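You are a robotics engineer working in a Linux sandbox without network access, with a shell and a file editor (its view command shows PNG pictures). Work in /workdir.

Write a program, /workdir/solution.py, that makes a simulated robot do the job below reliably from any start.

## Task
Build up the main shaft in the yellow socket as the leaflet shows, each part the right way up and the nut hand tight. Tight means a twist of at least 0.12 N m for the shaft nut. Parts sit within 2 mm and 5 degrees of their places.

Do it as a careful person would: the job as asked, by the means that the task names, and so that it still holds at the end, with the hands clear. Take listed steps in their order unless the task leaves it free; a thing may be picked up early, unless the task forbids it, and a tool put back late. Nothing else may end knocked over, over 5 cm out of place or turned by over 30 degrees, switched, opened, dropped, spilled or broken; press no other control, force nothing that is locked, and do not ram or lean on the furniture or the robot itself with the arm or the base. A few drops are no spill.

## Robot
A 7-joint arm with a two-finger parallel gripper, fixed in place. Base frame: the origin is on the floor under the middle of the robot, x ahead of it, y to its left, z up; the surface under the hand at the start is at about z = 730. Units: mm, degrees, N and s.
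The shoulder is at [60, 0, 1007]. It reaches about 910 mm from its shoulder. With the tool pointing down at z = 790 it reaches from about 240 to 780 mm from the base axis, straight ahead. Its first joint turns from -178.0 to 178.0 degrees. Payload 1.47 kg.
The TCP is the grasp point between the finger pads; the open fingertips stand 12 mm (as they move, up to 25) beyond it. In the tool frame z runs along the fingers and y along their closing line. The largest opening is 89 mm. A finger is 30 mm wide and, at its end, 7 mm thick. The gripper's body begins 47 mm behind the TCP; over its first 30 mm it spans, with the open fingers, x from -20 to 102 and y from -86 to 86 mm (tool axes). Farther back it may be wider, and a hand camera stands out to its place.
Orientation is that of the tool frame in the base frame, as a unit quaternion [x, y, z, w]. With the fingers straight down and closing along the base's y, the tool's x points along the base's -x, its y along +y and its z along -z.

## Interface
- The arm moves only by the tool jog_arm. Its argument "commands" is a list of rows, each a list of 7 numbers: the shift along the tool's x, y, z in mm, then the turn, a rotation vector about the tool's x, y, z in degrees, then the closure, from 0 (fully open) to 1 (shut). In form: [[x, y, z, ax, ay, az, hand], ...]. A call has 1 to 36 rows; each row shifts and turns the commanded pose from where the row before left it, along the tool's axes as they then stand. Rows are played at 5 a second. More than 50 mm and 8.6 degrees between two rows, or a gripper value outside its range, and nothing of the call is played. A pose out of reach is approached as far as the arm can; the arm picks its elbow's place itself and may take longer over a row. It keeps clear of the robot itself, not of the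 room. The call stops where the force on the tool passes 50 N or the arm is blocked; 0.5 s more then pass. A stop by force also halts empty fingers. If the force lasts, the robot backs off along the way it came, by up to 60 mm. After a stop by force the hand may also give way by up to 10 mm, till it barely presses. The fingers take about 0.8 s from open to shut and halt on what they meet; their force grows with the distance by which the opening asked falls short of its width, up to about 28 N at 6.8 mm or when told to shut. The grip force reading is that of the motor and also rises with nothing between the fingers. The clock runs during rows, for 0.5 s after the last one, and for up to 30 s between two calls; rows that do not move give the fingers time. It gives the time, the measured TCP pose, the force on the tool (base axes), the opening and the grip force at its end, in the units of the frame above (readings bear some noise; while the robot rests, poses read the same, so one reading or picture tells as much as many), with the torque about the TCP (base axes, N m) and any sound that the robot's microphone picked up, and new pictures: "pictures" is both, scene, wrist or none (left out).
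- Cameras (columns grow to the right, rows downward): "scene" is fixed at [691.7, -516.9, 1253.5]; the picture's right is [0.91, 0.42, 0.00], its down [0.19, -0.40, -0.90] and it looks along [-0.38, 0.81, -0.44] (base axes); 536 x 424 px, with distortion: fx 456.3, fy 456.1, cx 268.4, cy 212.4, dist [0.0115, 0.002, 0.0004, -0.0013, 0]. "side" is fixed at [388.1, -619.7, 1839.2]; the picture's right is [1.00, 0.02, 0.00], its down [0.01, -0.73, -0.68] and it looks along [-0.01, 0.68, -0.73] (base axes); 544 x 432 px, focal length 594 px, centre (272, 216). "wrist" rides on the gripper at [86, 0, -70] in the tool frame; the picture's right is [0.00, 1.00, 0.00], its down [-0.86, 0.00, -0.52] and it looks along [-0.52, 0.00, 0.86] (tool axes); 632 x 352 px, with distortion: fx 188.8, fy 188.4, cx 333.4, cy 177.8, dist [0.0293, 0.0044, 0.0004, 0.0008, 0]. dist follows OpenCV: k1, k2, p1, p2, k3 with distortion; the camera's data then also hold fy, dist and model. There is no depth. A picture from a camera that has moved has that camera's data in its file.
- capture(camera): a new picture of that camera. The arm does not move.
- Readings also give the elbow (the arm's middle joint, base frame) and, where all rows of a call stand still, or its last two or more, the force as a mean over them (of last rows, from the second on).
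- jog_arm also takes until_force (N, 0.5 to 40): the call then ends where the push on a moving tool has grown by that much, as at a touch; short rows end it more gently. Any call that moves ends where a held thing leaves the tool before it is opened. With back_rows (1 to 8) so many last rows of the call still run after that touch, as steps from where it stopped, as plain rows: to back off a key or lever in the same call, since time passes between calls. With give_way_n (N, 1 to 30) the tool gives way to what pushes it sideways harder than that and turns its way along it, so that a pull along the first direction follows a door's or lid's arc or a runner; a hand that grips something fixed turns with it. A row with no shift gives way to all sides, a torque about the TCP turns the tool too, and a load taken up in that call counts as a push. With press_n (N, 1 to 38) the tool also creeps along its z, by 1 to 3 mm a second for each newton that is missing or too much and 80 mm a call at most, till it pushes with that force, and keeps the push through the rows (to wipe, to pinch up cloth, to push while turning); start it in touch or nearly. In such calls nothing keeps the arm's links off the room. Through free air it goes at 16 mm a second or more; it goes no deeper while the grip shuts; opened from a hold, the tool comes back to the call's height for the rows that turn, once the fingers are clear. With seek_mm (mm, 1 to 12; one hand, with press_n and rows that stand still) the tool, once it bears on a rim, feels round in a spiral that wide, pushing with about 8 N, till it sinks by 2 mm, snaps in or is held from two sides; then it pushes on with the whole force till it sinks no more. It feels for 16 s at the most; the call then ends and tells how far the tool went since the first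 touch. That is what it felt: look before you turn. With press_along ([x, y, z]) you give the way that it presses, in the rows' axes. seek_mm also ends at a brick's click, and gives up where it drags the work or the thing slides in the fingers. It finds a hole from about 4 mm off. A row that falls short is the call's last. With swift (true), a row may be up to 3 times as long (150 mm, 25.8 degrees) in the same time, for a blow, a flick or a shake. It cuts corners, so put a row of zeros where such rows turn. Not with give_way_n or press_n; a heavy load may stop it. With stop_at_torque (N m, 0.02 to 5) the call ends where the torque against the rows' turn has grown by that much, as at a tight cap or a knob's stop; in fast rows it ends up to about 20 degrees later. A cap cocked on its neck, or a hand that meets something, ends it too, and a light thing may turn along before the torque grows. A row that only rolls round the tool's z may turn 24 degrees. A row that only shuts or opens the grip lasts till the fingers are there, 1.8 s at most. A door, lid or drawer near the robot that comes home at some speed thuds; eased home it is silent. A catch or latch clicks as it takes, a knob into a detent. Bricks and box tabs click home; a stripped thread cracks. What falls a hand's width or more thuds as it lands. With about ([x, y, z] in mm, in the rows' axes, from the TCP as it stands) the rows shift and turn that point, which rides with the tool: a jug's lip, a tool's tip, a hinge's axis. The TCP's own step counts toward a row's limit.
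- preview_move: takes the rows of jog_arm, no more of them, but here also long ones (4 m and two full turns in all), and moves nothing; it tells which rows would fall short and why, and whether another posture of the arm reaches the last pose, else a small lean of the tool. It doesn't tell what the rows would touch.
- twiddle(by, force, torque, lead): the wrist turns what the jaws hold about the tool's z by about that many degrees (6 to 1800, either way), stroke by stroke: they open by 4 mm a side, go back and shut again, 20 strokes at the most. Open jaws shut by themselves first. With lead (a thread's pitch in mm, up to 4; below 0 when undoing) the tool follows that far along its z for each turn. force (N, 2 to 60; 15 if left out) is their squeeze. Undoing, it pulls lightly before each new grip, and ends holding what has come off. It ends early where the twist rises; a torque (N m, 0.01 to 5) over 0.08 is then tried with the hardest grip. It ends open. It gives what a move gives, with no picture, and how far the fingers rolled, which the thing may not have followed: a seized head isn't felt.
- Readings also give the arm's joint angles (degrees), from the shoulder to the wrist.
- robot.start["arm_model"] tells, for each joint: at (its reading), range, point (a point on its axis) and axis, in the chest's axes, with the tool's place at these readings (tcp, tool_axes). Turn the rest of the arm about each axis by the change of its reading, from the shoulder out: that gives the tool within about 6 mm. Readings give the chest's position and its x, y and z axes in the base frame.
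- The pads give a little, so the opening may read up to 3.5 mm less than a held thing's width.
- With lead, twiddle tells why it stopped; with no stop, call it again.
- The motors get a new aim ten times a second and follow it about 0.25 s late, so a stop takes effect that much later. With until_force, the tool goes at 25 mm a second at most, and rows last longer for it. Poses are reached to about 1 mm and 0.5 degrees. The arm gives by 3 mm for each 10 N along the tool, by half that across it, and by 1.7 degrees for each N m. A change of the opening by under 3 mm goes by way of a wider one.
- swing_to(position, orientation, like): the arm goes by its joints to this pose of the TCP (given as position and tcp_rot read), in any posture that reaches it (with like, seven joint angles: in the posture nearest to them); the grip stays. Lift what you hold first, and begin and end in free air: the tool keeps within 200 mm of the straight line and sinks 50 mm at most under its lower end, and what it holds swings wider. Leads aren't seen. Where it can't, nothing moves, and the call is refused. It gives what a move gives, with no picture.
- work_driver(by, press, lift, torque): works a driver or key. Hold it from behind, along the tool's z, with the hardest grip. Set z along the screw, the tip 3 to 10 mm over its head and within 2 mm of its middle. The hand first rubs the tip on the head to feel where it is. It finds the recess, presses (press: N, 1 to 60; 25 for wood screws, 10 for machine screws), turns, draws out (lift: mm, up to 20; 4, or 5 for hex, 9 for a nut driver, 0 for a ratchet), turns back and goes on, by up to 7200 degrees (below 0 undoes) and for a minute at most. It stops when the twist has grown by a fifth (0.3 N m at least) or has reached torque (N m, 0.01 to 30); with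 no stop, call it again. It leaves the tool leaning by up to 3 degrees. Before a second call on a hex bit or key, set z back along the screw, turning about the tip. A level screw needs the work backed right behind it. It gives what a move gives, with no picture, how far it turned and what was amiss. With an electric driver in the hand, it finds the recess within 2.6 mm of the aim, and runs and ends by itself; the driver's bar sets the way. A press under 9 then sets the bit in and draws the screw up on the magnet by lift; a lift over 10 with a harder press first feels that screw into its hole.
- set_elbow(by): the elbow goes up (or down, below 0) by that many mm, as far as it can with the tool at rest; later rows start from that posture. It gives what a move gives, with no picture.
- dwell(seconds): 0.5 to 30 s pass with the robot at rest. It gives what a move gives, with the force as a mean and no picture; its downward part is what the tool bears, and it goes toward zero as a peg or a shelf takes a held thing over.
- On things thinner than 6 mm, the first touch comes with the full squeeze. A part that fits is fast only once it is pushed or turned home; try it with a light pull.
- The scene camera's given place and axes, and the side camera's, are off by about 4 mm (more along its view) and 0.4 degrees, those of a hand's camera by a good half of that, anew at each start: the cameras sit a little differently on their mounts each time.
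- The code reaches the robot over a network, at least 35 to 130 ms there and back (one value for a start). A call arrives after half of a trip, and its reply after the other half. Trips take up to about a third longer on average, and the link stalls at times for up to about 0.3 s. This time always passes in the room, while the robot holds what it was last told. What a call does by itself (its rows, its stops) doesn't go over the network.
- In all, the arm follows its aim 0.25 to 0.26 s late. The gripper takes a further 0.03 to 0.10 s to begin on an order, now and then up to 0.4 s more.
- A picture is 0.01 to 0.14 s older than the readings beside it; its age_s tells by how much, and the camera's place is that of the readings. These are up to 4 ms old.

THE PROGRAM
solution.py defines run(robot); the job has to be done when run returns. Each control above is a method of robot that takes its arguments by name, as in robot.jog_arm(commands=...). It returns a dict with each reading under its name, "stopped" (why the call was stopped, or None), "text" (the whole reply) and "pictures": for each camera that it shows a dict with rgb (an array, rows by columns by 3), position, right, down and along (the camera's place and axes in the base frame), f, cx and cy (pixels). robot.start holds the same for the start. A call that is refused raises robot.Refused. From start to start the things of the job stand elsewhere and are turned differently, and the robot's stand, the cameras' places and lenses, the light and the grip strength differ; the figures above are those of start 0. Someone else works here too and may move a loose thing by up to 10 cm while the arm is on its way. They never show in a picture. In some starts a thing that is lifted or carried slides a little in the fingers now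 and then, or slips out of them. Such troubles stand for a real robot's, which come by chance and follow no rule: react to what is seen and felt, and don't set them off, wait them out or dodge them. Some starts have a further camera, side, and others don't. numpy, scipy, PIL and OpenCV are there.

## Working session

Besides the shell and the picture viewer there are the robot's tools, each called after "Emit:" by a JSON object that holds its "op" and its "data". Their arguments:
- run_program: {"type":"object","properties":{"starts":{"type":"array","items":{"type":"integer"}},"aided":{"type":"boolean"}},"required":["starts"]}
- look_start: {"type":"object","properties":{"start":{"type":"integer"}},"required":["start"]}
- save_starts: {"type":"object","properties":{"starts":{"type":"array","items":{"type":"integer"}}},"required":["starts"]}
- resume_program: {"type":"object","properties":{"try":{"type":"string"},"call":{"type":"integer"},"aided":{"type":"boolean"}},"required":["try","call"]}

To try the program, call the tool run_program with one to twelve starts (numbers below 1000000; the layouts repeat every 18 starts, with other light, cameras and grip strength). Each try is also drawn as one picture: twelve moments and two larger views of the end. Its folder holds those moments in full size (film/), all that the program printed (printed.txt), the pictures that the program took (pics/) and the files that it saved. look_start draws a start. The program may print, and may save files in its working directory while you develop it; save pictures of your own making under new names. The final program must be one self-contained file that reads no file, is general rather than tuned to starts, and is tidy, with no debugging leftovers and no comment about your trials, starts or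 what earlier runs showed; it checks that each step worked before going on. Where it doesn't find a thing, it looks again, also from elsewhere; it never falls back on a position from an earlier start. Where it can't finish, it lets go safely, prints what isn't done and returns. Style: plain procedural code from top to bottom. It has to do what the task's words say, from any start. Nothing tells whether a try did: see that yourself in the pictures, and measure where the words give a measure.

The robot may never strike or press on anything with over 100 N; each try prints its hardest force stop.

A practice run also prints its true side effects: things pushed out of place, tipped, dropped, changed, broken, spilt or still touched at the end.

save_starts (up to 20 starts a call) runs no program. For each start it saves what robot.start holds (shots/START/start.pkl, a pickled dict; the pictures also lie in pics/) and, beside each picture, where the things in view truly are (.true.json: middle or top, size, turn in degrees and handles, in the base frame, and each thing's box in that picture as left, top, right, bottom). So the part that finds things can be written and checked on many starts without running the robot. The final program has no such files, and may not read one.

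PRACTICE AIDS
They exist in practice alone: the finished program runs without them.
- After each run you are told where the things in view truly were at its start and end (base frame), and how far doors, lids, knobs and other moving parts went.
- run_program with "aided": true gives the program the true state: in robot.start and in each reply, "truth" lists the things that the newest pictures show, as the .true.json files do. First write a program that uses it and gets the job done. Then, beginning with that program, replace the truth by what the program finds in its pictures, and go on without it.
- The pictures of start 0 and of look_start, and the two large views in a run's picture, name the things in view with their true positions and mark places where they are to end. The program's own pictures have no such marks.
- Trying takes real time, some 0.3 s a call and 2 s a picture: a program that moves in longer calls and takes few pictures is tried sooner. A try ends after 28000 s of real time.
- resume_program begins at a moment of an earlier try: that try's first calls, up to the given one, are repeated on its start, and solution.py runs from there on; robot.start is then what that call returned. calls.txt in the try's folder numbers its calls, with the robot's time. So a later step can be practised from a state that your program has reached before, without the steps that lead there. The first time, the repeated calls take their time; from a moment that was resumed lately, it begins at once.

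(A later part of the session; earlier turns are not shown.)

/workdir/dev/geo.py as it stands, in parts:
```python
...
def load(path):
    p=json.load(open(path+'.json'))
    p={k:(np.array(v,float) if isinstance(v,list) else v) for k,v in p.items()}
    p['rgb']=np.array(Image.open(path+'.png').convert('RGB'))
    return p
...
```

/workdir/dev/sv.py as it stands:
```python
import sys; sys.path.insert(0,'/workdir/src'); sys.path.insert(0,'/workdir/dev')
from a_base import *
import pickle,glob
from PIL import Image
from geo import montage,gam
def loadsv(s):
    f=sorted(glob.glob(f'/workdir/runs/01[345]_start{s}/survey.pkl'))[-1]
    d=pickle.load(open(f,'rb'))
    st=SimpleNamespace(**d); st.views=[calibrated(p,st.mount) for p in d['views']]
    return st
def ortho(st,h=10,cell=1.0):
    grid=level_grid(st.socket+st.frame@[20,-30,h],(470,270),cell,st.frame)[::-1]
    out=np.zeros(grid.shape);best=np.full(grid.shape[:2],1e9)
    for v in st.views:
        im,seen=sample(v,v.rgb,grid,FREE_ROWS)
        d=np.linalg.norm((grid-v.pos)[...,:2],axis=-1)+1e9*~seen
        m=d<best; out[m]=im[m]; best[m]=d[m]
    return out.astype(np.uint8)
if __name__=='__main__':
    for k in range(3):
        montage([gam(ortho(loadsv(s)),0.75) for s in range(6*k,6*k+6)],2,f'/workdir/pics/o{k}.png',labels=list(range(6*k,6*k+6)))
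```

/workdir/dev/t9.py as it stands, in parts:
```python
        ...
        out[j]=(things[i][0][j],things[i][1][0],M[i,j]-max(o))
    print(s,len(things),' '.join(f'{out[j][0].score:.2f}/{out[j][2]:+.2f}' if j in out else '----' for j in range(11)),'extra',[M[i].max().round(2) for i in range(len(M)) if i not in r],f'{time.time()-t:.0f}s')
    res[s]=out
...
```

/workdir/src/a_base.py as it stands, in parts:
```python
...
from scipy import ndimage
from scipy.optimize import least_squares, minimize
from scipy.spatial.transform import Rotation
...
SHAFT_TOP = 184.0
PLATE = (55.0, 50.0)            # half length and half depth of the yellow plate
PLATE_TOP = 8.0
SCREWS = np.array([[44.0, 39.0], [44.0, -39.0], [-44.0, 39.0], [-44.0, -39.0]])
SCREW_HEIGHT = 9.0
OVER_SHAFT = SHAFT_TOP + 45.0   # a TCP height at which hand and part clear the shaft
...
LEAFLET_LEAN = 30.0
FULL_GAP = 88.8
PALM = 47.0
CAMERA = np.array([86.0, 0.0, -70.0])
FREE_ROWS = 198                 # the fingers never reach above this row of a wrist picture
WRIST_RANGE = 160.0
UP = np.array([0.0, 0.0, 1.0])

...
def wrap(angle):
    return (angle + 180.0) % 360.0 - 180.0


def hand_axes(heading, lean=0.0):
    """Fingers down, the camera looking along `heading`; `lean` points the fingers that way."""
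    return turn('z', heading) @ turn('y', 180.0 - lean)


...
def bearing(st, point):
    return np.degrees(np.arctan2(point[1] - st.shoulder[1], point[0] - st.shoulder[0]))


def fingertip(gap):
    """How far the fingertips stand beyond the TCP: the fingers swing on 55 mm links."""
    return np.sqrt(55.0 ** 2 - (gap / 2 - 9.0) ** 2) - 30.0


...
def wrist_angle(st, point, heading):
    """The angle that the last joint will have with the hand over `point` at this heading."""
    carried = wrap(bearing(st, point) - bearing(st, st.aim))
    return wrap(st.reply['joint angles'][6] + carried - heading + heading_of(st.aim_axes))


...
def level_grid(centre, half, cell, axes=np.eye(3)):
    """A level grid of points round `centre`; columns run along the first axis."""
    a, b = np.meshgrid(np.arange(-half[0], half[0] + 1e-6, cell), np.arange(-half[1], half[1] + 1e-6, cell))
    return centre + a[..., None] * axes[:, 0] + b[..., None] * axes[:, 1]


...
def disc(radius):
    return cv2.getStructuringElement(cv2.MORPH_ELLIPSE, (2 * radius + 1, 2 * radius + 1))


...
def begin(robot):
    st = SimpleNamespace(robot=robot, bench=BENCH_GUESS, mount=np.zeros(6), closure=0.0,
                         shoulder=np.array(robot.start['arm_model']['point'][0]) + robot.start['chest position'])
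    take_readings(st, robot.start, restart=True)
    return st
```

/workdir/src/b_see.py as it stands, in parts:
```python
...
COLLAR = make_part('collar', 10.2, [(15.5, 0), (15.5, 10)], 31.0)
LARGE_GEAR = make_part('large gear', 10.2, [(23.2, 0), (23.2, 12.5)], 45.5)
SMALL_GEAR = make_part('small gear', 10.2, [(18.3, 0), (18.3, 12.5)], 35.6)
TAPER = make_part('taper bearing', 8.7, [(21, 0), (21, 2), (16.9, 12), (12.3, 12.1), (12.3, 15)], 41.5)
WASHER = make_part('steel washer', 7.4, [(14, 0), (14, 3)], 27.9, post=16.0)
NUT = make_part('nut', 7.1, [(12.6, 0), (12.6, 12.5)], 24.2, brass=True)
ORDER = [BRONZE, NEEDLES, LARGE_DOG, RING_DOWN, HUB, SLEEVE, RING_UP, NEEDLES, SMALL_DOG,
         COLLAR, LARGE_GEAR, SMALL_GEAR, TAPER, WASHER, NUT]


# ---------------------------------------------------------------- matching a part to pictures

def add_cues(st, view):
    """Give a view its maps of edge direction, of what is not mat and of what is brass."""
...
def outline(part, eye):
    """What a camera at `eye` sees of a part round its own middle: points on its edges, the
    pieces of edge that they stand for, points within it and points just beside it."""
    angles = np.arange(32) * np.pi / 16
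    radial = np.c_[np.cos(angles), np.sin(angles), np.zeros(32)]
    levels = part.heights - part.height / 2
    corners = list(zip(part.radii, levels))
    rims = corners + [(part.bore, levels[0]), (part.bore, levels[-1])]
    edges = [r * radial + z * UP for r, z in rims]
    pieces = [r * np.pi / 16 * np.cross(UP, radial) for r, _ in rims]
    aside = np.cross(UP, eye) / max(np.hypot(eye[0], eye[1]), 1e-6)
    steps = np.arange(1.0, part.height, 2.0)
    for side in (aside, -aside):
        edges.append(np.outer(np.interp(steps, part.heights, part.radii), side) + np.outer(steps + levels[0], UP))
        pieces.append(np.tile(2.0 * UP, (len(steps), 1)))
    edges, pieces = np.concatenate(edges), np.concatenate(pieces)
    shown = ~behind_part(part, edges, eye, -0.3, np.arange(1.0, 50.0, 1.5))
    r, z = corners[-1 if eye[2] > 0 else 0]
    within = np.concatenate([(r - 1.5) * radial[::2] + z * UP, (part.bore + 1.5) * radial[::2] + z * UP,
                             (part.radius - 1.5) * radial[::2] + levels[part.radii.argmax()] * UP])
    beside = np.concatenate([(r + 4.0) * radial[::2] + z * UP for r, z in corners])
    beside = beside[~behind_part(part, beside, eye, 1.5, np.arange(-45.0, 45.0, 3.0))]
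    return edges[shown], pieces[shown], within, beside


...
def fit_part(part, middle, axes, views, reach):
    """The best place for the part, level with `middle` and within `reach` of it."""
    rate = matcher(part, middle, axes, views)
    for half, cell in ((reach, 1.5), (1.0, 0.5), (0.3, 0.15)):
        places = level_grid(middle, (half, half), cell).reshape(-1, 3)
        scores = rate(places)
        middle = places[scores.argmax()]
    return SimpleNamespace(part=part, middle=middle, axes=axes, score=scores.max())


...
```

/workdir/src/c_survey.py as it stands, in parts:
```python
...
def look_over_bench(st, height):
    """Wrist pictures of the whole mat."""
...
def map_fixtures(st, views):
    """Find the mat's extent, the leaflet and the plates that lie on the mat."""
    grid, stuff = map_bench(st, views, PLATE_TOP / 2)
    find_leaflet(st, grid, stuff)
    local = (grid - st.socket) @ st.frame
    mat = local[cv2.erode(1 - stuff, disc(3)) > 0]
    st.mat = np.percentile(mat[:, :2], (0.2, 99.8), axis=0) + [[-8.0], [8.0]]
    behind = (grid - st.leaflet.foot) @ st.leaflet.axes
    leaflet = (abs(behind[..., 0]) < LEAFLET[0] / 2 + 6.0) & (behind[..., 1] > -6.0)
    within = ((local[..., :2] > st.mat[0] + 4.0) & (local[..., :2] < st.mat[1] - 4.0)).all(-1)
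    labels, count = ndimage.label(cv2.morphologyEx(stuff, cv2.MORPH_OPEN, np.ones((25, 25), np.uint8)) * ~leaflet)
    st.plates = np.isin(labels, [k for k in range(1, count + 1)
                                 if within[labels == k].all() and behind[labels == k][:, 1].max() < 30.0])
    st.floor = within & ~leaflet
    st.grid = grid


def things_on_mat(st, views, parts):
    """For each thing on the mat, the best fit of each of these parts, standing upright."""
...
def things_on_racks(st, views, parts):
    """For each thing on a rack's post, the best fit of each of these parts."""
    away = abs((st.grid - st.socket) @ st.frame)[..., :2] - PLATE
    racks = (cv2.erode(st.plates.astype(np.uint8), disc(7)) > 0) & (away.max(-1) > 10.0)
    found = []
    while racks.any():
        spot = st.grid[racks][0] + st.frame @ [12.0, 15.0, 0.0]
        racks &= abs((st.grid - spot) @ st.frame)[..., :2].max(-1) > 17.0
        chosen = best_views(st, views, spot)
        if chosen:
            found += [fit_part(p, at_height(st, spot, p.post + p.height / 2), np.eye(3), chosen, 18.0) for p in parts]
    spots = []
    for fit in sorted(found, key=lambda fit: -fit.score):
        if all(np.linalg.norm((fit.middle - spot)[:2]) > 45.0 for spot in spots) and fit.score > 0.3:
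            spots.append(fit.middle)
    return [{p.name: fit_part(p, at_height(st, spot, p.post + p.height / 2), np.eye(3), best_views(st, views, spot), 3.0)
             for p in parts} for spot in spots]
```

View /workdir/pics/a.png

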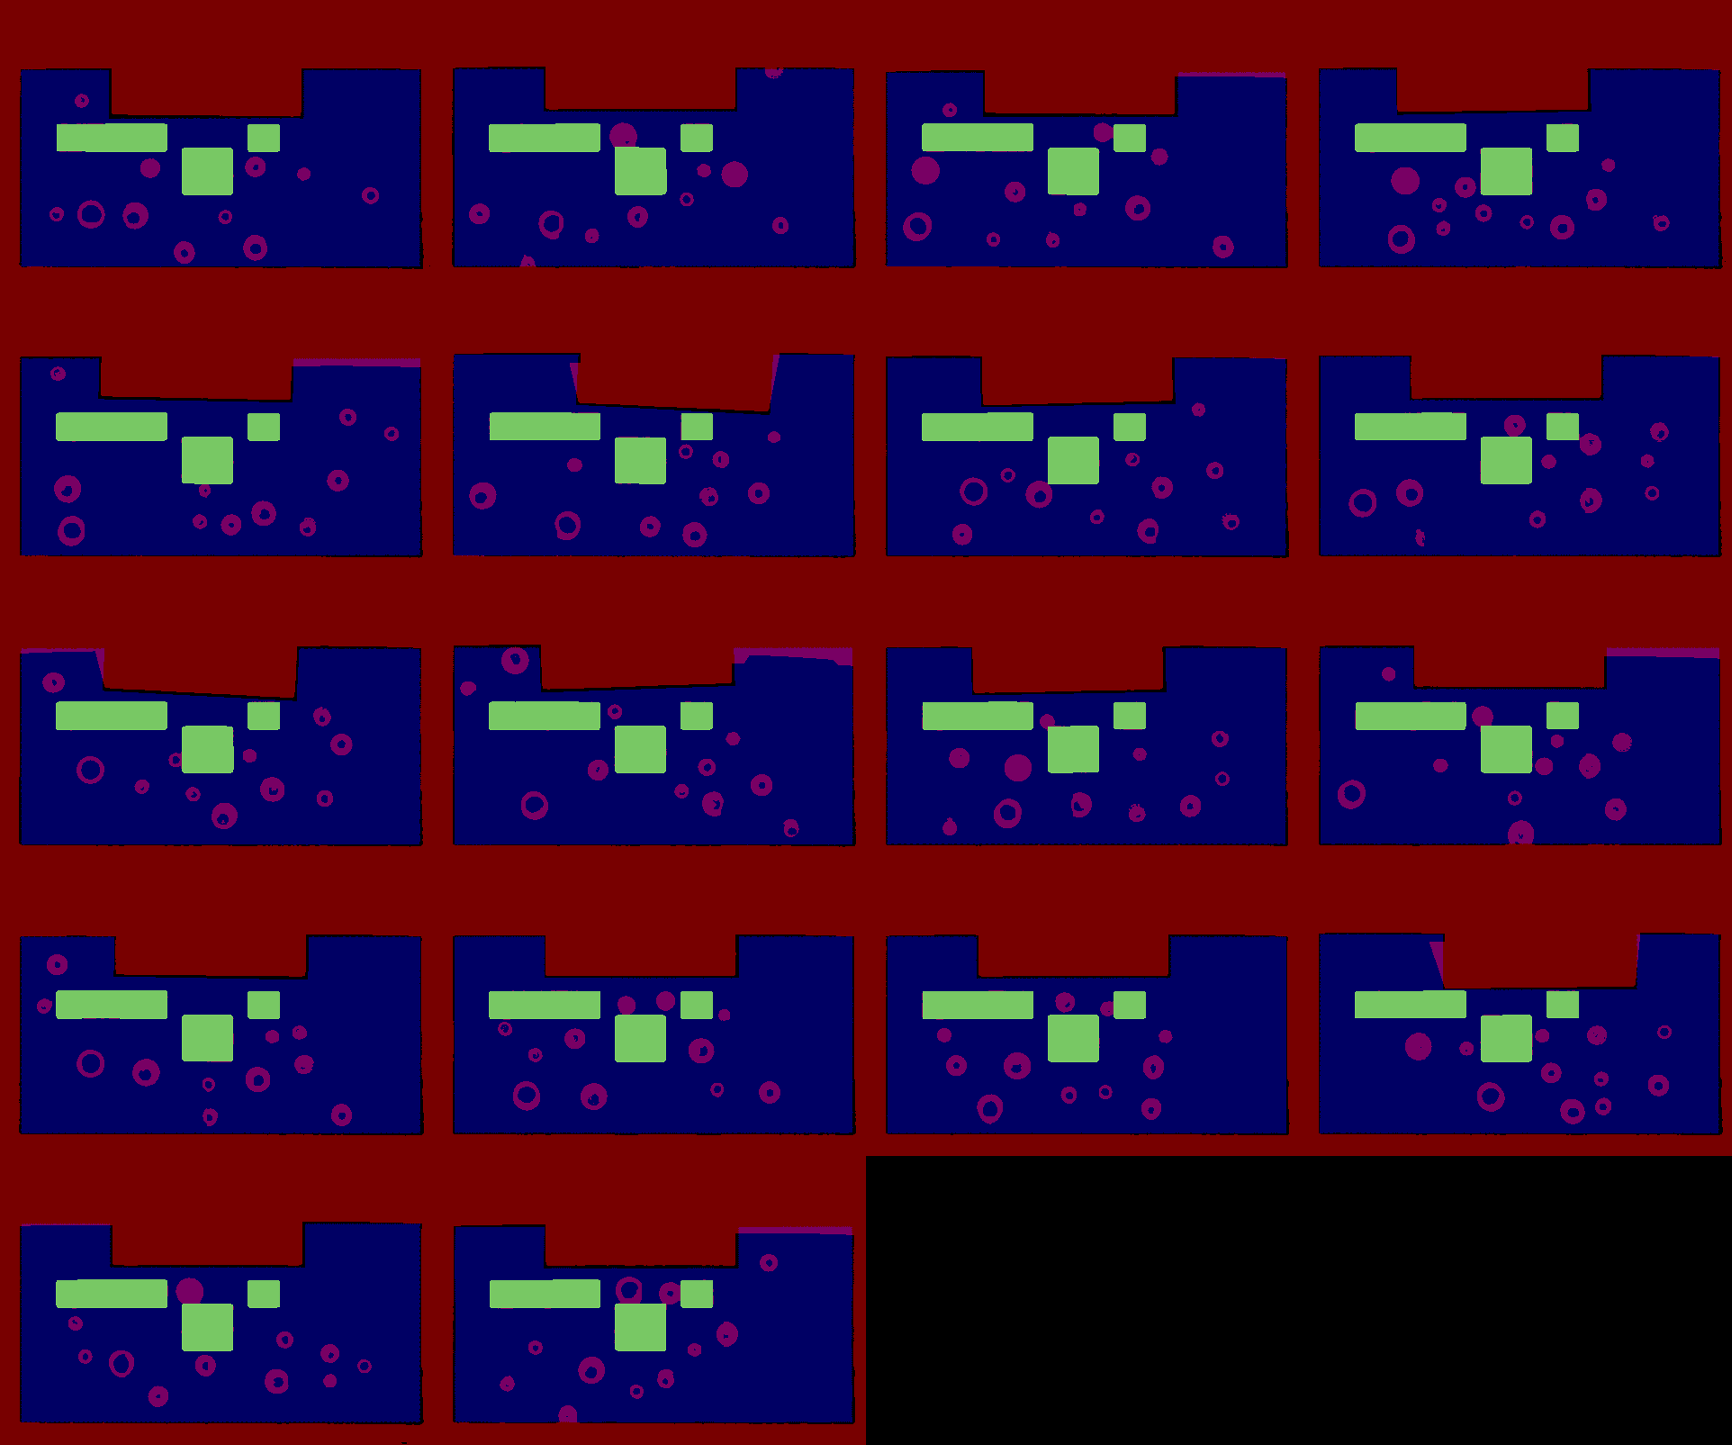

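```bash
cd /workdir && python3 - <<'EOF'
p='/workdir/src/b_see.py';s=open(p).read()
s=s.replace("""    rims = corners + [(part.bore, levels[0]), (part.bore, levels[-1])]
""","""    rims = corners + [(part.bore, levels[0]), (part.bore, levels[-1])]
    if part.post:
        rims.append((part.bore - POST_PLAY, min(levels[-1], 0.5)))
""")
s=s.replace("""         COLLAR, LARGE_GEAR, SMALL_GEAR, TAPER, WASHER, NUT]
""","""         COLLAR, LARGE_GEAR, SMALL_GEAR, TAPER, WASHER, NUT]
SEATS = [50.5, 53.5, 53.5, 69.5, 77.0, 74.0, 91.5, 91.5, 91.5, 115.0, 124.0, 136.0, 148.0, 163.0, 166.0]
POST_PLAY = 1.8
""")
open(p,'w').write(s)
p='/workdir/src/c_survey.py';s=open(p).read()
s=s.replace("""    found = []
    while racks.any():
        spot = st.grid[racks][0] + st.frame @ [12.0, 15.0, 0.0]
        racks &= abs""","""    found, cells = [], st.grid[racks]
    while racks.any():
        spot = st.grid[racks][0] + st.frame @ [12.0, 15.0, 0.0]
        racks &= abs""")
s=s.replace("""        if all(np.linalg.norm((fit.middle - spot)[:2]) > 45.0 for spot in spots) and fit.score > 0.3:
""","""        on_rack = np.linalg.norm((cells - fit.middle)[:, :2], axis=1).min() < 2.0
        if on_rack and fit.score > 0.3 and all(np.linalg.norm((fit.middle - spot)[:2]) > 45.0 for spot in spots):
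""")
s+='''

def share_out(things, parts):
    """Give each part the thing that suits it, so that all suit best together."""
    scores = np.array([[fits[p.name].score for p in parts] for fits in things]).reshape(len(things), len(parts))
    return [things[i][parts[j].name] for i, j in zip(*linear_sum_assignment(-scores)) if scores[i, j] > 0.4]


def survey(st, parts, height=OVER_SHAFT + 10.0):
    """Look over the bench and note where these parts are."""
    views = look_over_bench(st, height)
    if st.leaflet is None:
        map_fixtures(st, views)
    st.views = views
    racked, loose = [p for p in parts if p.post], [p for p in parts if not p.post]
    st.items = share_out(things_on_mat(st, views, loose), loose)
    if racked:
        st.items += share_out(things_on_racks(st, views, racked), racked)
    note('survey', [(f.part.name, ((f.middle - st.socket) @ st.frame)[:2].round().tolist(), round(float(f.score), 2)) for f in st.items])
'''
open(p,'w').write(s)
p='/workdir/src/a_base.py';s=open(p).read()
s=s.replace("from scipy.optimize import least_squares, minimize","from scipy.optimize import least_squares, linear_sum_assignment, minimize")
s=s.replace("closure=0.0,\n","closure=0.0, leaflet=None,\n")
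s+='''

def note(*words):
    print(*[np.round(w, 2) if isinstance(w, (np.ndarray, float, np.floating)) else w for w in words], flush=True)
'''
open(p,'w').write(s)
EOF
cat > src/d_job.py <<'EOF'
from c_survey import *
# ---------------------------------------------------------------- planning a grip

def rim(centre, radius):
    angles = np.arange(0.0, 2 * np.pi, 3.0 / radius)
    return centre + radius * np.c_[np.cos(angles), np.sin(angles), 0 * angles]


def obstacles(st, but=None):
    """Points on top of everything that the hand must keep clear of."""
    drums = [(26.0, 30.0), (20.0, SEATS[0]), (10.0, SHAFT_TOP)]
    drums += [(part.radius + 0.5, seat + part.height) for part, seat in zip(ORDER[:st.done], SEATS)]
    points = [rim(st.socket + height * UP, radius) for radius, height in drums]
    points += [rim(item.middle + item.part.height / 2 * UP, item.part.radius + 0.5)
               for item in st.items if item is not but]
    points += [st.grid[st.plates] + PLATE_TOP / 2 * UP, st.leaflet.points]
    for x in (st.mat[0, 0] - 45.0, st.mat[1, 0] + 45.0):
        points.append(st.socket + np.linspace([x, st.mat[0, 1], 200.0], [x, 350.0, 200.0], 100) @ st.frame.T)
    return np.concatenate(points)


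def clearance(points, pos, axes, grip, gap):
    """The room left to a hand that comes along its z to this pose and shuts from `gap` to `grip`.
    The hand is a set of boxes: (x from, x to, y from, y to, z to), the same on either side."""
    tip = fingertip(grip)
    boxes = np.array([(-16, 16, grip / 2, gap / 2 + 8, tip), (-16, 16, grip / 2, gap / 2 + 14, tip - 12),
                      (-16, 16, grip / 2, gap / 2 + 30, -12), (-16, 16, 0, 52 + 0.38 * gap, -35),
                      (-21, 28, 0, 50, -PALM), (-38, 38, 0, 45, -100), (-47, 47, 0, 47, -140),
                      (-56, 0, 0, 18, -82), (0, 109, 0, 20, -58)])
    x, y, z = ((points - pos) @ axes).T[:, :, None]
    outside = np.stack([np.maximum(boxes[:, 0] - x, x - boxes[:, 1]),
                        np.maximum(boxes[:, 2] - abs(y), abs(y) - boxes[:, 3]), z - boxes[:, 4]])
    room = np.linalg.norm(np.maximum(outside, 0.0), axis=0) + np.minimum(outside.max(0), 0.0)
    room[:, :2] *= 2.0                           # the fingertips are placed more exactly than the rest
    return room.min(initial=100.0)


def reach_to_spare(st, pos, axes):
    return WRIST_REACH - np.linalg.norm(pos - TOOL_LENGTH * axes[:, 2] - st.shoulder)


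def grip_position(item, axes):
    """Where the TCP goes so that the fingertips end just above what the part stands on."""
    part = item.part
    bottom = item.middle - part.height / 2 * UP
    lowest = -4.0 if item.racked else 1.5
    return bottom + (lowest + 15.0 * abs(axes[2, 0])) * UP - fingertip(part.grip) * axes[:, 2]


def plan_grip(st, item, headings):
    """The heading and lean that leave the hand most room, of those the wrist can take."""
    points = obstacles(st, item)
    points = points[np.linalg.norm((points - item.middle)[:, :2], axis=1) < 200.0]
    plans = []
    for lean in (0.0, 8.0, -8.0, 16.0, -16.0):
        for heading in headings:
            axes = hand_axes(heading, lean)
            pos = grip_position(item, axes)
            room = clearance(points, pos, axes, item.part.grip, 2 * item.part.radius + SIDE_ROOM)
            room = min(room, reach_to_spare(st, pos - LOOK_BACK * axes[:, 2], axes))
            roll = abs(wrist_angle(st, pos, heading))
            if roll < WRIST_RANGE:
                plans.append((min(room, 14.0) + 0.05 * min(room, 40.0) - 0.3 * abs(lean) - 0.01 * roll, room, heading, lean))
        if max(plans)[1] > 14.0:
            break
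    return max(plans)[1:]
EOF
python3 - <<'EOF'
p='/workdir/src/a_base.py';s=open(p).read()
s=s.replace("FULL_GAP = 88.8\n","FULL_GAP = 88.8\nSIDE_ROOM = 11.0                # how much wider than a part the fingers come down\nLOOK_BACK = 65.0                # from how far before the grip a part is looked at\nTOOL_LENGTH = 290.0             # from the wrist to the TCP\nWRIST_REACH = 732.0\n")
open(p,'w').write(s)
p='/workdir/src/b_see.py';s=open(p).read()
s=s.replace("score=scores.max())","score=scores.max(), racked=False)")
open(p,'w').write(s)
p='/workdir/src/c_survey.py';s=open(p).read()
s=s.replace("""    if racked:
        st.items += share_out(things_on_racks(st, views, racked), racked)
""","""    for item in share_out(things_on_racks(st, views, racked), racked) if racked else []:
        item.racked = True
        st.items.append(item)
""")
open(p,'w').write(s)
EOF
cat > dev/t12.py <<'EOF'
from sv import *
import c_survey
from d_job import *
import time
c_survey.note=lambda *a:None
for s in range(18):
    st=loadsv(s); views=[add_cues(st,v) for v in st.views]
    st.leaflet=None; st.shoulder=np.array([60,0,1007.]); st.aim=st.socket+229*UP
    st.aim_axes=hand_axes(bearing(st,st.aim)-180); st.reply={'joint angles':[0]*7}
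    c_survey.look_over_bench=lambda st,h:views
    survey(st,ORDER)
    out=[];t=time.time()
    for k,p in enumerate(ORDER):
        st.done=k
        it=[i for i in st.items if i.part is p]
        if not it: out.append('MISSING');continue
        it=it[0]
        room,h,l=plan_grip(st,it,np.arange(0,360,10.))
        R=np.linalg.norm((it.middle-st.shoulder)[:2])
        if room<14 or l or R>660 or np.hypot(*it.middle[:2])<300: out.append(f'{p.name} {((it.middle-st.socket)@st.frame)[:2].round()} R{R:.0f} room {room:.1f} hd {wrap(h-np.degrees(np.arctan2(st.frame[1,0],st.frame[0,0]))):.0f} lean {l}')
        st.items.remove(it) if False else st.items.pop([id(i) for i in st.items].index(id(it)))
    print(s,f'{time.time()-t:.0f}s',' | '.join(out))
EOF
cd dev && python3 t12.py
```

```text
0 3s bronze washer [-125.   76.] R553 room 6.0 hd -45 lean 0.0 | ring, teeth down [-210.   74.] R575 room 0.0 hd -65 lean 0.0 | hub [107.   9.] R488 room 13.7 hd -115 lean 0.0 | ring, teeth up [-296.   75.] R612 room 0.0 hd -65 lean 0.0 | needle bearing [-279.  157.] R678 room 18.7 hd -25 lean 0.0 | steel washer [125.  76.] R556 room 8.0 hd -135 lean 0.0
1 4s bronze washer [-125.   75.] R548 room 6.0 hd -60 lean 0.0 | large dog gear [-38.  77.] R511 room 12.7 hd 90 lean -16.0 | ring, teeth down [-211.   73.] R594 room 0.0 hd -50 lean 0.0 | ring, teeth up [-297.   74.] R651 room 0.0 hd -50 lean 0.0 | MISSING | steel washer [124.  74.] R472 room 8.0 hd -90 lean 0.0
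2 4s bronze washer [-125.   75.] R651 room 6.0 hd -45 lean 0.0 | ring, teeth down [-211.   74.] R671 room 0.0 hd -75 lean 0.0 | ring, teeth up [-297.   75.] R702 room 0.0 hd -65 lean 0.0 | needle bearing [-274.  137.] R751 room 20.9 hd 85 lean 8.0 | taper bearing [65. 86.] R656 room 3.5 hd -15 lean 0.0 | steel washer [125.  74.] R654 room 8.0 hd -135 lean 0.0 | nut [ 16. -84.] R483 room 13.2 hd 115 lean 8.0
3 3s bronze washer [-125.   75.] R567 room 6.0 hd -55 lean 0.0 | ring, teeth down [-211.   74.] R597 room 0.0 hd -65 lean 0.0 | ring, teeth up [-297.   75.] R639 room 0.0 hd -55 lean 0.0 | steel washer [124.  75.] R547 room 8.0 hd -115 lean 0.0
4 3s bronze washer [-125.   75.] R591 room 6.0 hd -85 lean 0.0 | needle bearing [-329.  192.] R741 room 27.6 hd 75 lean 8.0 | ring, teeth down [-211.   74.] R598 room 0.0 hd -85 lean 0.0 | ring, teeth up [-296.   75.] R620 room 0.0 hd -75 lean 0.0 | collar [408.  60.] R774 room 43.3 hd 75 lean 16.0 | small gear [312.  95.] R742 room 31.3 hd 35 lean 8.0 | steel washer [124.  74.] R635 room 8.0 hd -115 lean 0.0 | nut [ -6. -67.] R461 room 0.3 hd 105 lean 16.0
5 3s bronze washer [-125.   75.] R541 room 6.0 hd -65 lean 0.0 | ring, teeth down [-210.   73.] R548 room 0.0 hd -75 lean 0.0 | ring, teeth up [-296.   75.] R572 room 0.0 hd -75 lean 0.0 | MISSING | collar [100.  18.] R527 room 15.8 hd -105 lean 8.0 | steel washer [125.  74.] R588 room 8.0 hd -145 lean 0.0
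6 3s bronze washer [-126.   75.] R478 room 6.0 hd -50 lean 0.0 | ring, teeth down [-211.   73.] R497 room 0.0 hd -70 lean 0.0 | ring, teeth up [-297.   74.] R532 room 0.0 hd -60 lean 0.0 | steel washer [124.  75.] R503 room 8.0 hd -130 lean 0.0
7 3s bronze washer [-126.   75.] R567 room 6.0 hd -75 lean 0.0 | ring, teeth down [-211.   73.] R596 room 0.0 hd -65 lean 0.0 | hub [19. 80.] R547 room -0.2 hd -85 lean 0.0 | ring, teeth up [-297.   74.] R639 room 0.0 hd -55 lean 0.0 | steel washer [124.  74.] R546 room 8.0 hd -95 lean 0.0
8 5s bronze washer [-125.   75.] R676 room 6.0 hd -55 lean 0.0 | ring, teeth down [-211.   75.] R708 room 0.0 hd -65 lean 0.0 | hub [-338.  148.] R833 room -2.5 hd -55 lean -16.0 | ring, teeth up [-297.   75.] R748 room -0.1 hd -45 lean -8.0 | collar [-70. -23.] R565 room 2.2 hd 5 lean 16.0 | steel washer [124.  74.] R640 room 8.0 hd -45 lean 0.0 | nut [ 94. -14.] R550 room 12.5 hd 175 lean 0.0
9 4s bronze washer [-126.   75.] R644 room 6.0 hd -65 lean 0.0 | needle bearing [-378.  138.] R773 room 35.4 hd 135 lean 16.0 | large dog gear [-281.  198.] R795 room 2.0 hd -115 lean -16.0 | ring, teeth down [-210.   73.] R656 room 0.0 hd -75 lean 0.0 | ring, teeth up [-297.   74.] R682 room 0.0 hd -65 lean 0.0 | collar [-57.  85.] R650 room 8.3 hd -175 lean 0.0 | steel washer [124.  75.] R665 room 8.0 hd -105 lean 0.0
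10 4s bronze washer [-125.   75.] R505 room 6.0 hd -50 lean 0.0 | ring, teeth down [-211.   73.] R539 room 0.0 hd -60 lean 0.0 | ring, teeth up [-297.   75.] R587 room 0.0 hd -50 lean 0.0 | needle bearing [-60.  67.] R478 room 1.2 hd -80 lean 0.0 | steel washer [126.  75.] R479 room 8.0 hd -130 lean 0.0
11 4s bronze washer [-125.   75.] R591 room 6.0 hd -85 lean 0.0 | ring, teeth down [-211.   73.] R598 room 0.0 hd -85 lean 0.0 | hub [-53.  75.] R593 room 2.3 hd -95 lean 0.0 | ring, teeth up [-296.   74.] R620 room 0.0 hd -75 lean 0.0 | needle bearing [-262.  168.] R701 room 17.5 hd -25 lean 0.0 | small gear [ 84. -39.] R514 room 16.2 hd -175 lean 8.0 | steel washer [125.  74.] R634 room 8.0 hd -115 lean 0.0
12 4s bronze washer [-125.   76.] R474 room 6.0 hd -90 lean 0.0 | needle bearing [-358.   77.] R540 room 11.6 hd 180 lean 0.0 | ring, teeth down [-210.   74.] R484 room 0.0 hd -80 lean 0.0 | ring, teeth up [-296.   75.] R511 room 0.0 hd -70 lean 0.0 | steel washer [125.  75.] R524 room 8.0 hd -120 lean 0.0
13 5s bronze washer [-125.   75.] R566 room 6.0 hd -75 lean 0.0 | ring, teeth down [-211.   73.] R596 room 0.0 hd -65 lean 0.0 | ring, teeth up [-297.   74.] R638 room 0.0 hd -55 lean 0.0 | needle bearing [-299.   19.] R594 room 13.7 hd -95 lean 0.0 | small gear [-32.  75.] R546 room 0.6 hd -95 lean 0.0 | taper bearing [57. 82.] R548 room 0.4 hd -145 lean 0.0 | steel washer [125.  74.] R546 room 8.0 hd -95 lean 0.0
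14 5s bronze washer [-125.   75.] R566 room 6.0 hd -75 lean 0.0 | ring, teeth down [-211.   73.] R595 room 0.0 hd -65 lean 0.0 | ring, teeth up [-296.   74.] R637 room 0.0 hd -55 lean 0.0 | needle bearing [76. 70.] R536 room 1.8 hd -175 lean -16.0 | taper bearing [-19.  80.] R548 room 0.1 hd -105 lean 0.0 | steel washer [125.  74.] R545 room 8.0 hd -95 lean 0.0
15 4s bronze washer [-125.   75.] R541 room 6.0 hd -65 lean 0.0 | ring, teeth down [-211.   73.] R549 room 0.0 hd -75 lean 0.0 | ring, teeth up [-297.   75.] R573 room 0.0 hd -75 lean 0.0 | collar [351.  14.] R664 room 60.3 hd -135 lean 0.0 | steel washer [125.  74.] R588 room 8.0 hd -145 lean 0.0 | nut [80.  5.] R507 room 13.2 hd -175 lean 8.0
16 4s bronze washer [-125.   75.] R474 room 6.0 hd -90 lean 0.0 | large dog gear [-39.  81.] R483 room 9.6 hd 110 lean -16.0 | ring, teeth down [-210.   74.] R484 room 0.0 hd -80 lean 0.0 | ring, teeth up [-296.   75.] R512 room 0.0 hd -70 lean 0.0 | large gear [ -5. -85.] R327 room 16.2 hd 100 lean 8.0 | steel washer [125.  75.] R524 room 8.0 hd -120 lean 0.0
17 5s bronze washer [-125.   75.] R652 room 6.0 hd -75 lean 0.0 | ring, teeth down [-211.   74.] R671 room 0.0 hd -75 lean 0.0 | sleeve [-26.  84.] R650 room -0.0 hd 65 lean 0.0 | ring, teeth up [-296.   74.] R702 room 0.0 hd -65 lean 0.0 | large gear [66. 76.] R647 room -0.8 hd -165 lean 0.0 | small gear [286. 144.] R769 room 32.1 hd 105 lean 16.0 | steel washer [124.  74.] R654 room 8.0 hd -115 lean 0.0
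```

```bash
cd /workdir/dev && cat > t13.py <<'EOF'
from sv import *
L=pickle.load(open('loose.pkl','rb'))
for s in range(18):
    st=loadsv(s); S=pickle.load(open(f'/workdir/shots/{s}/start.pkl','rb'))
    am=S['arm_model']; sh=np.array(am['point'][0])+S['chest position']
    R=sorted(np.linalg.norm((m-sh)[:2]).round() for m in L[s].values())
    print(s,st.socket.round(),np.degrees(np.arctan2(st.frame[1,1],st.frame[0,1])).round(),sh.round(),np.round(S['position']),[int(r) for r in R[:2]+R[-3:]])
for k,v in am.items(): print(k,np.round(v,2).tolist() if not isinstance(v,str) else v)
EOF
python3 t13.py
```

```text
0 [394. 323. 730.] 45.0 [  60.    0. 1007.] [  26.  462. 1123.] [289, 323, 510, 552, 678]
1 [458. 151. 730.] -0.0 [  60.    0. 1007.] [ 211.  443. 1138.] [320, 336, 451, 511, 592]
2 [466. 394. 730.] 45.0 [  60.    0. 1007.] [ 371.  296. 1124.] [422, 447, 650, 656, 751]
3 [359. 360. 730.] 45.0 [  60.    0. 1007.] [ 403.  129. 1046.] [354, 355, 462, 513, 521]
4 [502. 288. 730.] 45.0 [  60.   -0. 1007.] [ 198.  477. 1040.] [397, 409, 741, 742, 774]
5 [465. 253. 730.] 45.0 [  60.   -0. 1007.] [ 405.  347. 1126.] [328, 347, 540, 548, 657]
6 [457. -50. 730.] -0.0 [  60.    0. 1007.] [ 448. -136. 1055.] [297, 308, 477, 522, 608]
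7 [359. 360. 730.] 45.0 [  60.    0. 1007.] [  24.  476. 1066.] [336, 381, 536, 547, 606]
8 [394. 465. 730.] 45.0 [  60.    0. 1007.] [ 156.  432. 1043.] [421, 481, 628, 656, 833]
9 [501. 359. 730.] 45.0 [  60.   -0. 1007.] [ 137.  418. 1088.] [479, 499, 650, 773, 795]
10 [458.  51. 730.] -0.0 [  60.   -0. 1007.] [ 376.  379. 1098.] [271, 281, 478, 486, 503]
11 [500. 289. 730.] 45.0 [  60.    0. 1007.] [ 348.  271. 1126.] [355, 427, 593, 643, 701]
12 [ 458. -101.  730.] 0.0 [  60.    0. 1007.] [ 380.  -26. 1130.] [249, 315, 513, 540, 607]
13 [359. 360. 730.] 45.0 [  60.   -0. 1007.] [ 366.  140. 1108.] [368, 375, 547, 548, 594]
14 [359. 359. 730.] 45.0 [  60.    0. 1007.] [ 202.  377. 1090.] [334, 344, 536, 548, 575]
15 [466. 253. 730.] 45.0 [  60.   -0. 1007.] [  88.  358. 1042.] [347, 399, 565, 575, 664]
16 [458. -99. 730.] 0.0 [  60.   -0. 1007.] [ 368.  135. 1119.] [247, 327, 482, 504, 547]
17 [465. 396. 730.] 45.0 [  60.    0. 1007.] [ 410.  327. 1118.] [402, 424, 647, 650, 769]
at [41.82, 1.17, 1.28, 90.69, -0.03, 88.14, -136.89]
range [[-175.0, 175.0], [-116.0, 118.0], [-175.0, 175.0], [-3.0, 181.0], [-175.0, 175.0], [-95.0, 178.0], [-175.0, 175.0]]
point [[60.0, 0.0, 0.0], [60.0, 0.0, 0.0], [64.5, 4.0, 292.9], [102.8, 39.8, 291.9], [354.6, 275.4, 358.2], [354.6, 275.4, 358.2], [410.1, 327.4, 261.2]]
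axis [[0.0, 0.0, 1.0], [-0.67, 0.75, 0.0], [0.02, 0.01, 1.0], [-0.68, 0.73, 0.0], [0.73, 0.68, -0.03], [-0.68, 0.73, -0.0], [0.0, 0.0, -1.0]]Traceback (most recent call last):
  File "/workdir/dev/t13.py", line 8, in <module>
    for k,v in am.items(): print(k,np.round(v,2).tolist() if not isinstance(v,str) else v)
                                   ~~~~~~~~^^^^^
    return _wrapfunc(a, 'round', decimals=decimals, out=out)
    return _wrapit(obj, method, *args, **kwds)
    result = getattr(arr, method)(*args, **kwds)
numpy._core._exceptions._UFuncOutputCastingError: Cannot cast ufunc 'multiply' output from dtype('float64') to dtype('bool') with casting rule 'same_kind'
```

```bash
cd /workdir && python3 - <<'EOF'
p='/workdir/src/a_base.py';s=open(p).read()
s=s.replace("TOOL_LENGTH = 290.0             # from the wrist to the TCP\nWRIST_REACH = 732.0\n","WRIST = (76.0, 247.0)           # from the wrist's centre to the TCP, across and along the tool\nWRIST_REACH = 649.0\n")
s=s.replace("SIDE_ROOM = 11.0                # how much wider than a part the fingers come down\n","")
s=s.replace("PLATE_TOP = 8.0\n","PLATE_TOP = 8.0\nRACK_TOP = 5.0\n")
open(p,'w').write(s)
p='/workdir/src/d_job.py';s=open(p).read()
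s=s.replace("""    points += [st.grid[st.plates] + PLATE_TOP / 2 * UP, st.leaflet.points]
""","""    plate = level_grid(st.socket + PLATE_TOP * UP, PLATE, 2.5, st.frame).reshape(-1, 3)
    points += [plate, st.racks, st.leaflet.points]
""")
a=s.index("def reach_to_spare");
s=s[:a]+'''def reach_to_spare(st, pos, axes):
    arm = pos - WRIST[1] * axes[:, 2] - st.shoulder
    along = arm @ axes[:, 2]
    return WRIST_REACH - np.hypot(along, np.linalg.norm(arm - along * axes[:, 2]) - WRIST[0])


def grip_position(item, axes, offset):
    """Where the TCP goes so that the fingertips end just above what the part stands on.
    The part comes to lie `offset` off the middle of the pads."""
    part = item.part
    tip = item.middle + (15.0 * abs(axes[2, 0]) - part.height / 2 + (-3.0 if item.racked else 1.5)) * UP
    across = np.cross(axes[:, 1], UP)
    return tip + (offset + 18.0 * axes[2, 0]) * across - fingertip(part.grip) * axes[:, 2]


def plan_grip(st, item, headings):
    """The plainest grip that leaves the hand room and that the arm can take."""
    points = obstacles(st, item)
    points = points[np.linalg.norm((points - item.middle)[:, :2], axis=1) < 190.0]
    choices = [(0.25 * abs(lean) + 0.3 * abs(offset) + 0.5 * (11.0 - wider), lean, offset, wider)
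               for lean in (0, 9, -9, 18, -18, 27, -27, -35) for offset in (0, 6, -6) for wider in (11.0, 6.0)]
    best = SimpleNamespace(merit=-np.inf)
    for cost, lean, offset, wider in sorted(choices):
        if best.merit > 12.0 - cost:
            break
        for heading in headings:
            axes = hand_axes(heading, lean)
            pos = grip_position(item, axes, offset)
            roll = abs(wrist_angle(st, pos, heading))
            spare = min(reach_to_spare(st, pos - back * axes[:, 2], axes) for back in (0.0, LOOK_BACK))
            if roll > WRIST_RANGE or spare < -20.0:
                continue
            gap = 2 * item.part.radius + wider
            room = min(clearance(points, pos, axes, item.part.grip, gap), spare)
            merit = min(3.0 * room - 8.0, room, 11.0 + 0.03 * room) - cost - 0.005 * roll
            if merit > best.merit:
                best = SimpleNamespace(merit=merit, room=room, heading=heading, lean=lean, offset=offset, gap=gap)
    return best
'''
s=s.replace("""    x, y, z = ((points - pos) @ axes).T[:, :, None]
""","""    local = (points - pos) @ axes
    x, y, z = local[(local[:, 2] < -5.0) | (abs(local[:, :2]) < (40.0, gap / 2 + 40.0)).all(1)].T[:, :, None]
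""")
open(p,'w').write(s)
p='/workdir/src/c_survey.py';s=open(p).read()
s=s.replace("""    st.plates = np.isin(labels, [k for k in range(1, count + 1)
                                 if within[labels == k].all() and behind[labels == k][:, 1].max() < 30.0])
""","""    racks = [k for k in range(1, count + 1) if within[labels == k].all() and behind[labels == k][:, 1].max() < 30.0]
    st.rack_cells = np.isin(labels, racks) & ((abs(local[..., :2]) - PLATE).max(-1) > 15.0)
    st.racks = grid[st.rack_cells] + (RACK_TOP - PLATE_TOP / 2) * UP
""")
s=s.replace("""    away = abs((st.grid - st.socket) @ st.frame)[..., :2] - PLATE
    racks = (cv2.erode(st.plates.astype(np.uint8), disc(7)) > 0) & (away.max(-1) > 10.0)
""","""    racks = cv2.erode(st.rack_cells.astype(np.uint8), disc(7)) > 0
""")
open(p,'w').write(s)
EOF
cat > dev/t12.py <<'EOF'
from sv import *
import c_survey
from d_job import *
import time
c_survey.note=lambda *a:None
for s in map(int,sys.argv[1:]):
    st=loadsv(s); views=[add_cues(st,v) for v in st.views]
    st.leaflet=None; st.shoulder=np.array([60,0,1007.]); st.aim=st.socket+229*UP
    st.aim_axes=hand_axes(bearing(st,st.aim)-180); st.reply={'joint angles':[0]*7}
    c_survey.look_over_bench=lambda st,h:views
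    survey(st,ORDER)
    out=[];t=time.time()
    f=lambda b:f'room {b.room:.1f} hd {wrap(b.heading-np.degrees(np.arctan2(st.frame[1,0],st.frame[0,0]))):.0f} lean {b.lean} off {b.offset} gap+{b.gap-2*p.radius:.0f}'
    for k,p in enumerate(ORDER):
        st.done=k
        it=[i for i in st.items if i.part is p]
        if not it: out.append('MISSING');continue
        it=it[0]
        b=plan_grip(st,it,np.arange(0,360,10.))
        R=np.linalg.norm((it.middle-st.shoulder)[:2])
        if b.merit<6.5 or b.lean:
            st.done=0; b0=plan_grip(st,it,np.arange(0,360,10.))
            out.append(f'\n     {p.name} {((it.middle-st.socket)@st.frame)[:2].round()} R{R:.0f} {f(b)}  ||early {f(b0)}')
        st.items.pop([id(i) for i in st.items].index(id(it)))
    print(s,f'{time.time()-t:.0f}s',''.join(out))
EOF
cd dev && (python3 t12.py 0 1 2 3 4 5 6 7 8 > /tmp/a.txt & python3 t12.py 9 10 11 12 13 14 15 16 17 > /tmp/b.txt; wait; cat /tmp/a.txt /tmp/b.txt)
```

```text
0 1s 
1 1s MISSING
2 7s 
     needle bearing [-274.  137.] R751 room 16.6 hd -85 lean -9 off 0 gap+11  ||early room 16.6 hd -85 lean -9 off 0 gap+11
     taper bearing [65. 86.] R656 room 3.7 hd 175 lean 0 off 0 gap+11  ||early room 3.7 hd 175 lean 0 off 0 gap+11
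     nut [ 16. -84.] R483 room 12.5 hd -125 lean -9 off 0 gap+11  ||early room 12.2 hd -115 lean 0 off 0 gap+11
3 1s 
4 5s 
     needle bearing [-329.  192.] R741 room 25.6 hd -85 lean -9 off 0 gap+11  ||early room 25.6 hd -85 lean -9 off 0 gap+11
     collar [408.  60.] R774 room 35.6 hd -135 lean -18 off 0 gap+11  ||early room 35.6 hd -135 lean -18 off 0 gap+11
     small gear [312.  95.] R742 room 26.7 hd -125 lean -9 off 0 gap+11  ||early room 26.7 hd -125 lean -9 off 0 gap+11
     nut [ -6. -67.] R461 room 14.8 hd 105 lean 18 off -6 gap+11  ||early room 11.4 hd -95 lean -18 off 6 gap+11
5 1s MISSING
6 1s 
7 3s 
     hub [19. 80.] R547 room 18.9 hd 115 lean -9 off 6 gap+11  ||early room 13.2 hd 115 lean 0 off 6 gap+11
8 5s 
     hub [-338.  148.] R833 room 11.7 hd -55 lean -27 off 0 gap+11  ||early room 11.7 hd -55 lean -27 off 0 gap+11
     ring, teeth up [-297.   75.] R748 room 7.8 hd -45 lean -9 off 0 gap+11  ||early room 7.8 hd -45 lean -9 off 0 gap+11
     collar [-70. -23.] R565 room 12.0 hd -5 lean 9 off -6 gap+11  ||early room 12.0 hd -5 lean 9 off -6 gap+11
9 3s 
     needle bearing [-378.  138.] R773 room 37.3 hd -65 lean -18 off 0 gap+11  ||early room 37.3 hd -65 lean -18 off 0 gap+11
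     large dog gear [-281.  198.] R795 room 10.7 hd -115 lean -27 off 0 gap+11  ||early room 10.7 hd -115 lean -27 off 0 gap+11
10 5s 
     needle bearing [-60.  67.] R478 room 11.2 hd 80 lean -18 off 6 gap+11  ||early room 11.2 hd 80 lean -18 off 6 gap+11
11 5s 
     hub [-53.  75.] R593 room 6.2 hd -55 lean 0 off 6 gap+11  ||early room 6.2 hd -55 lean 0 off 6 gap+11
12 1s 
13 7s 
     small gear [-32.  75.] R546 room 11.8 hd 65 lean -9 off 6 gap+11  ||early room 13.9 hd 75 lean 0 off 6 gap+11
     taper bearing [57. 82.] R548 room 9.4 hd 125 lean -18 off 0 gap+11  ||early room 9.4 hd 125 lean -18 off 0 gap+11
14 10s 
     needle bearing [76. 70.] R536 room 10.9 hd 135 lean -27 off 6 gap+11  ||early room 10.9 hd 135 lean -27 off 6 gap+11
     taper bearing [-19.  80.] R548 room 13.3 hd 55 lean -18 off 6 gap+11  ||early room 12.4 hd 65 lean 0 off 6 gap+11
15 2s 
     nut [80.  5.] R507 room 19.1 hd -175 lean 9 off 0 gap+11  ||early room 14.4 hd -175 lean 0 off 0 gap+11
16 8s 
     large dog gear [-39.  81.] R483 room 11.6 hd 110 lean -18 off -6 gap+11  ||early room 11.6 hd 110 lean -18 off -6 gap+11
     large gear [ -5. -85.] R327 room 21.0 hd 100 lean 9 off 0 gap+11  ||early room 17.0 hd 100 lean 0 off 0 gap+11
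17 10s 
     large gear [66. 76.] R647 room 4.6 hd -175 lean 18 off 6 gap+11  ||early room 4.6 hd -175 lean 18 off 6 gap+11
     small gear [286. 144.] R769 room 30.8 hd -85 lean -18 off 0 gap+11  ||early room 30.8 hd -85 lean -18 off 0 gap+11
```

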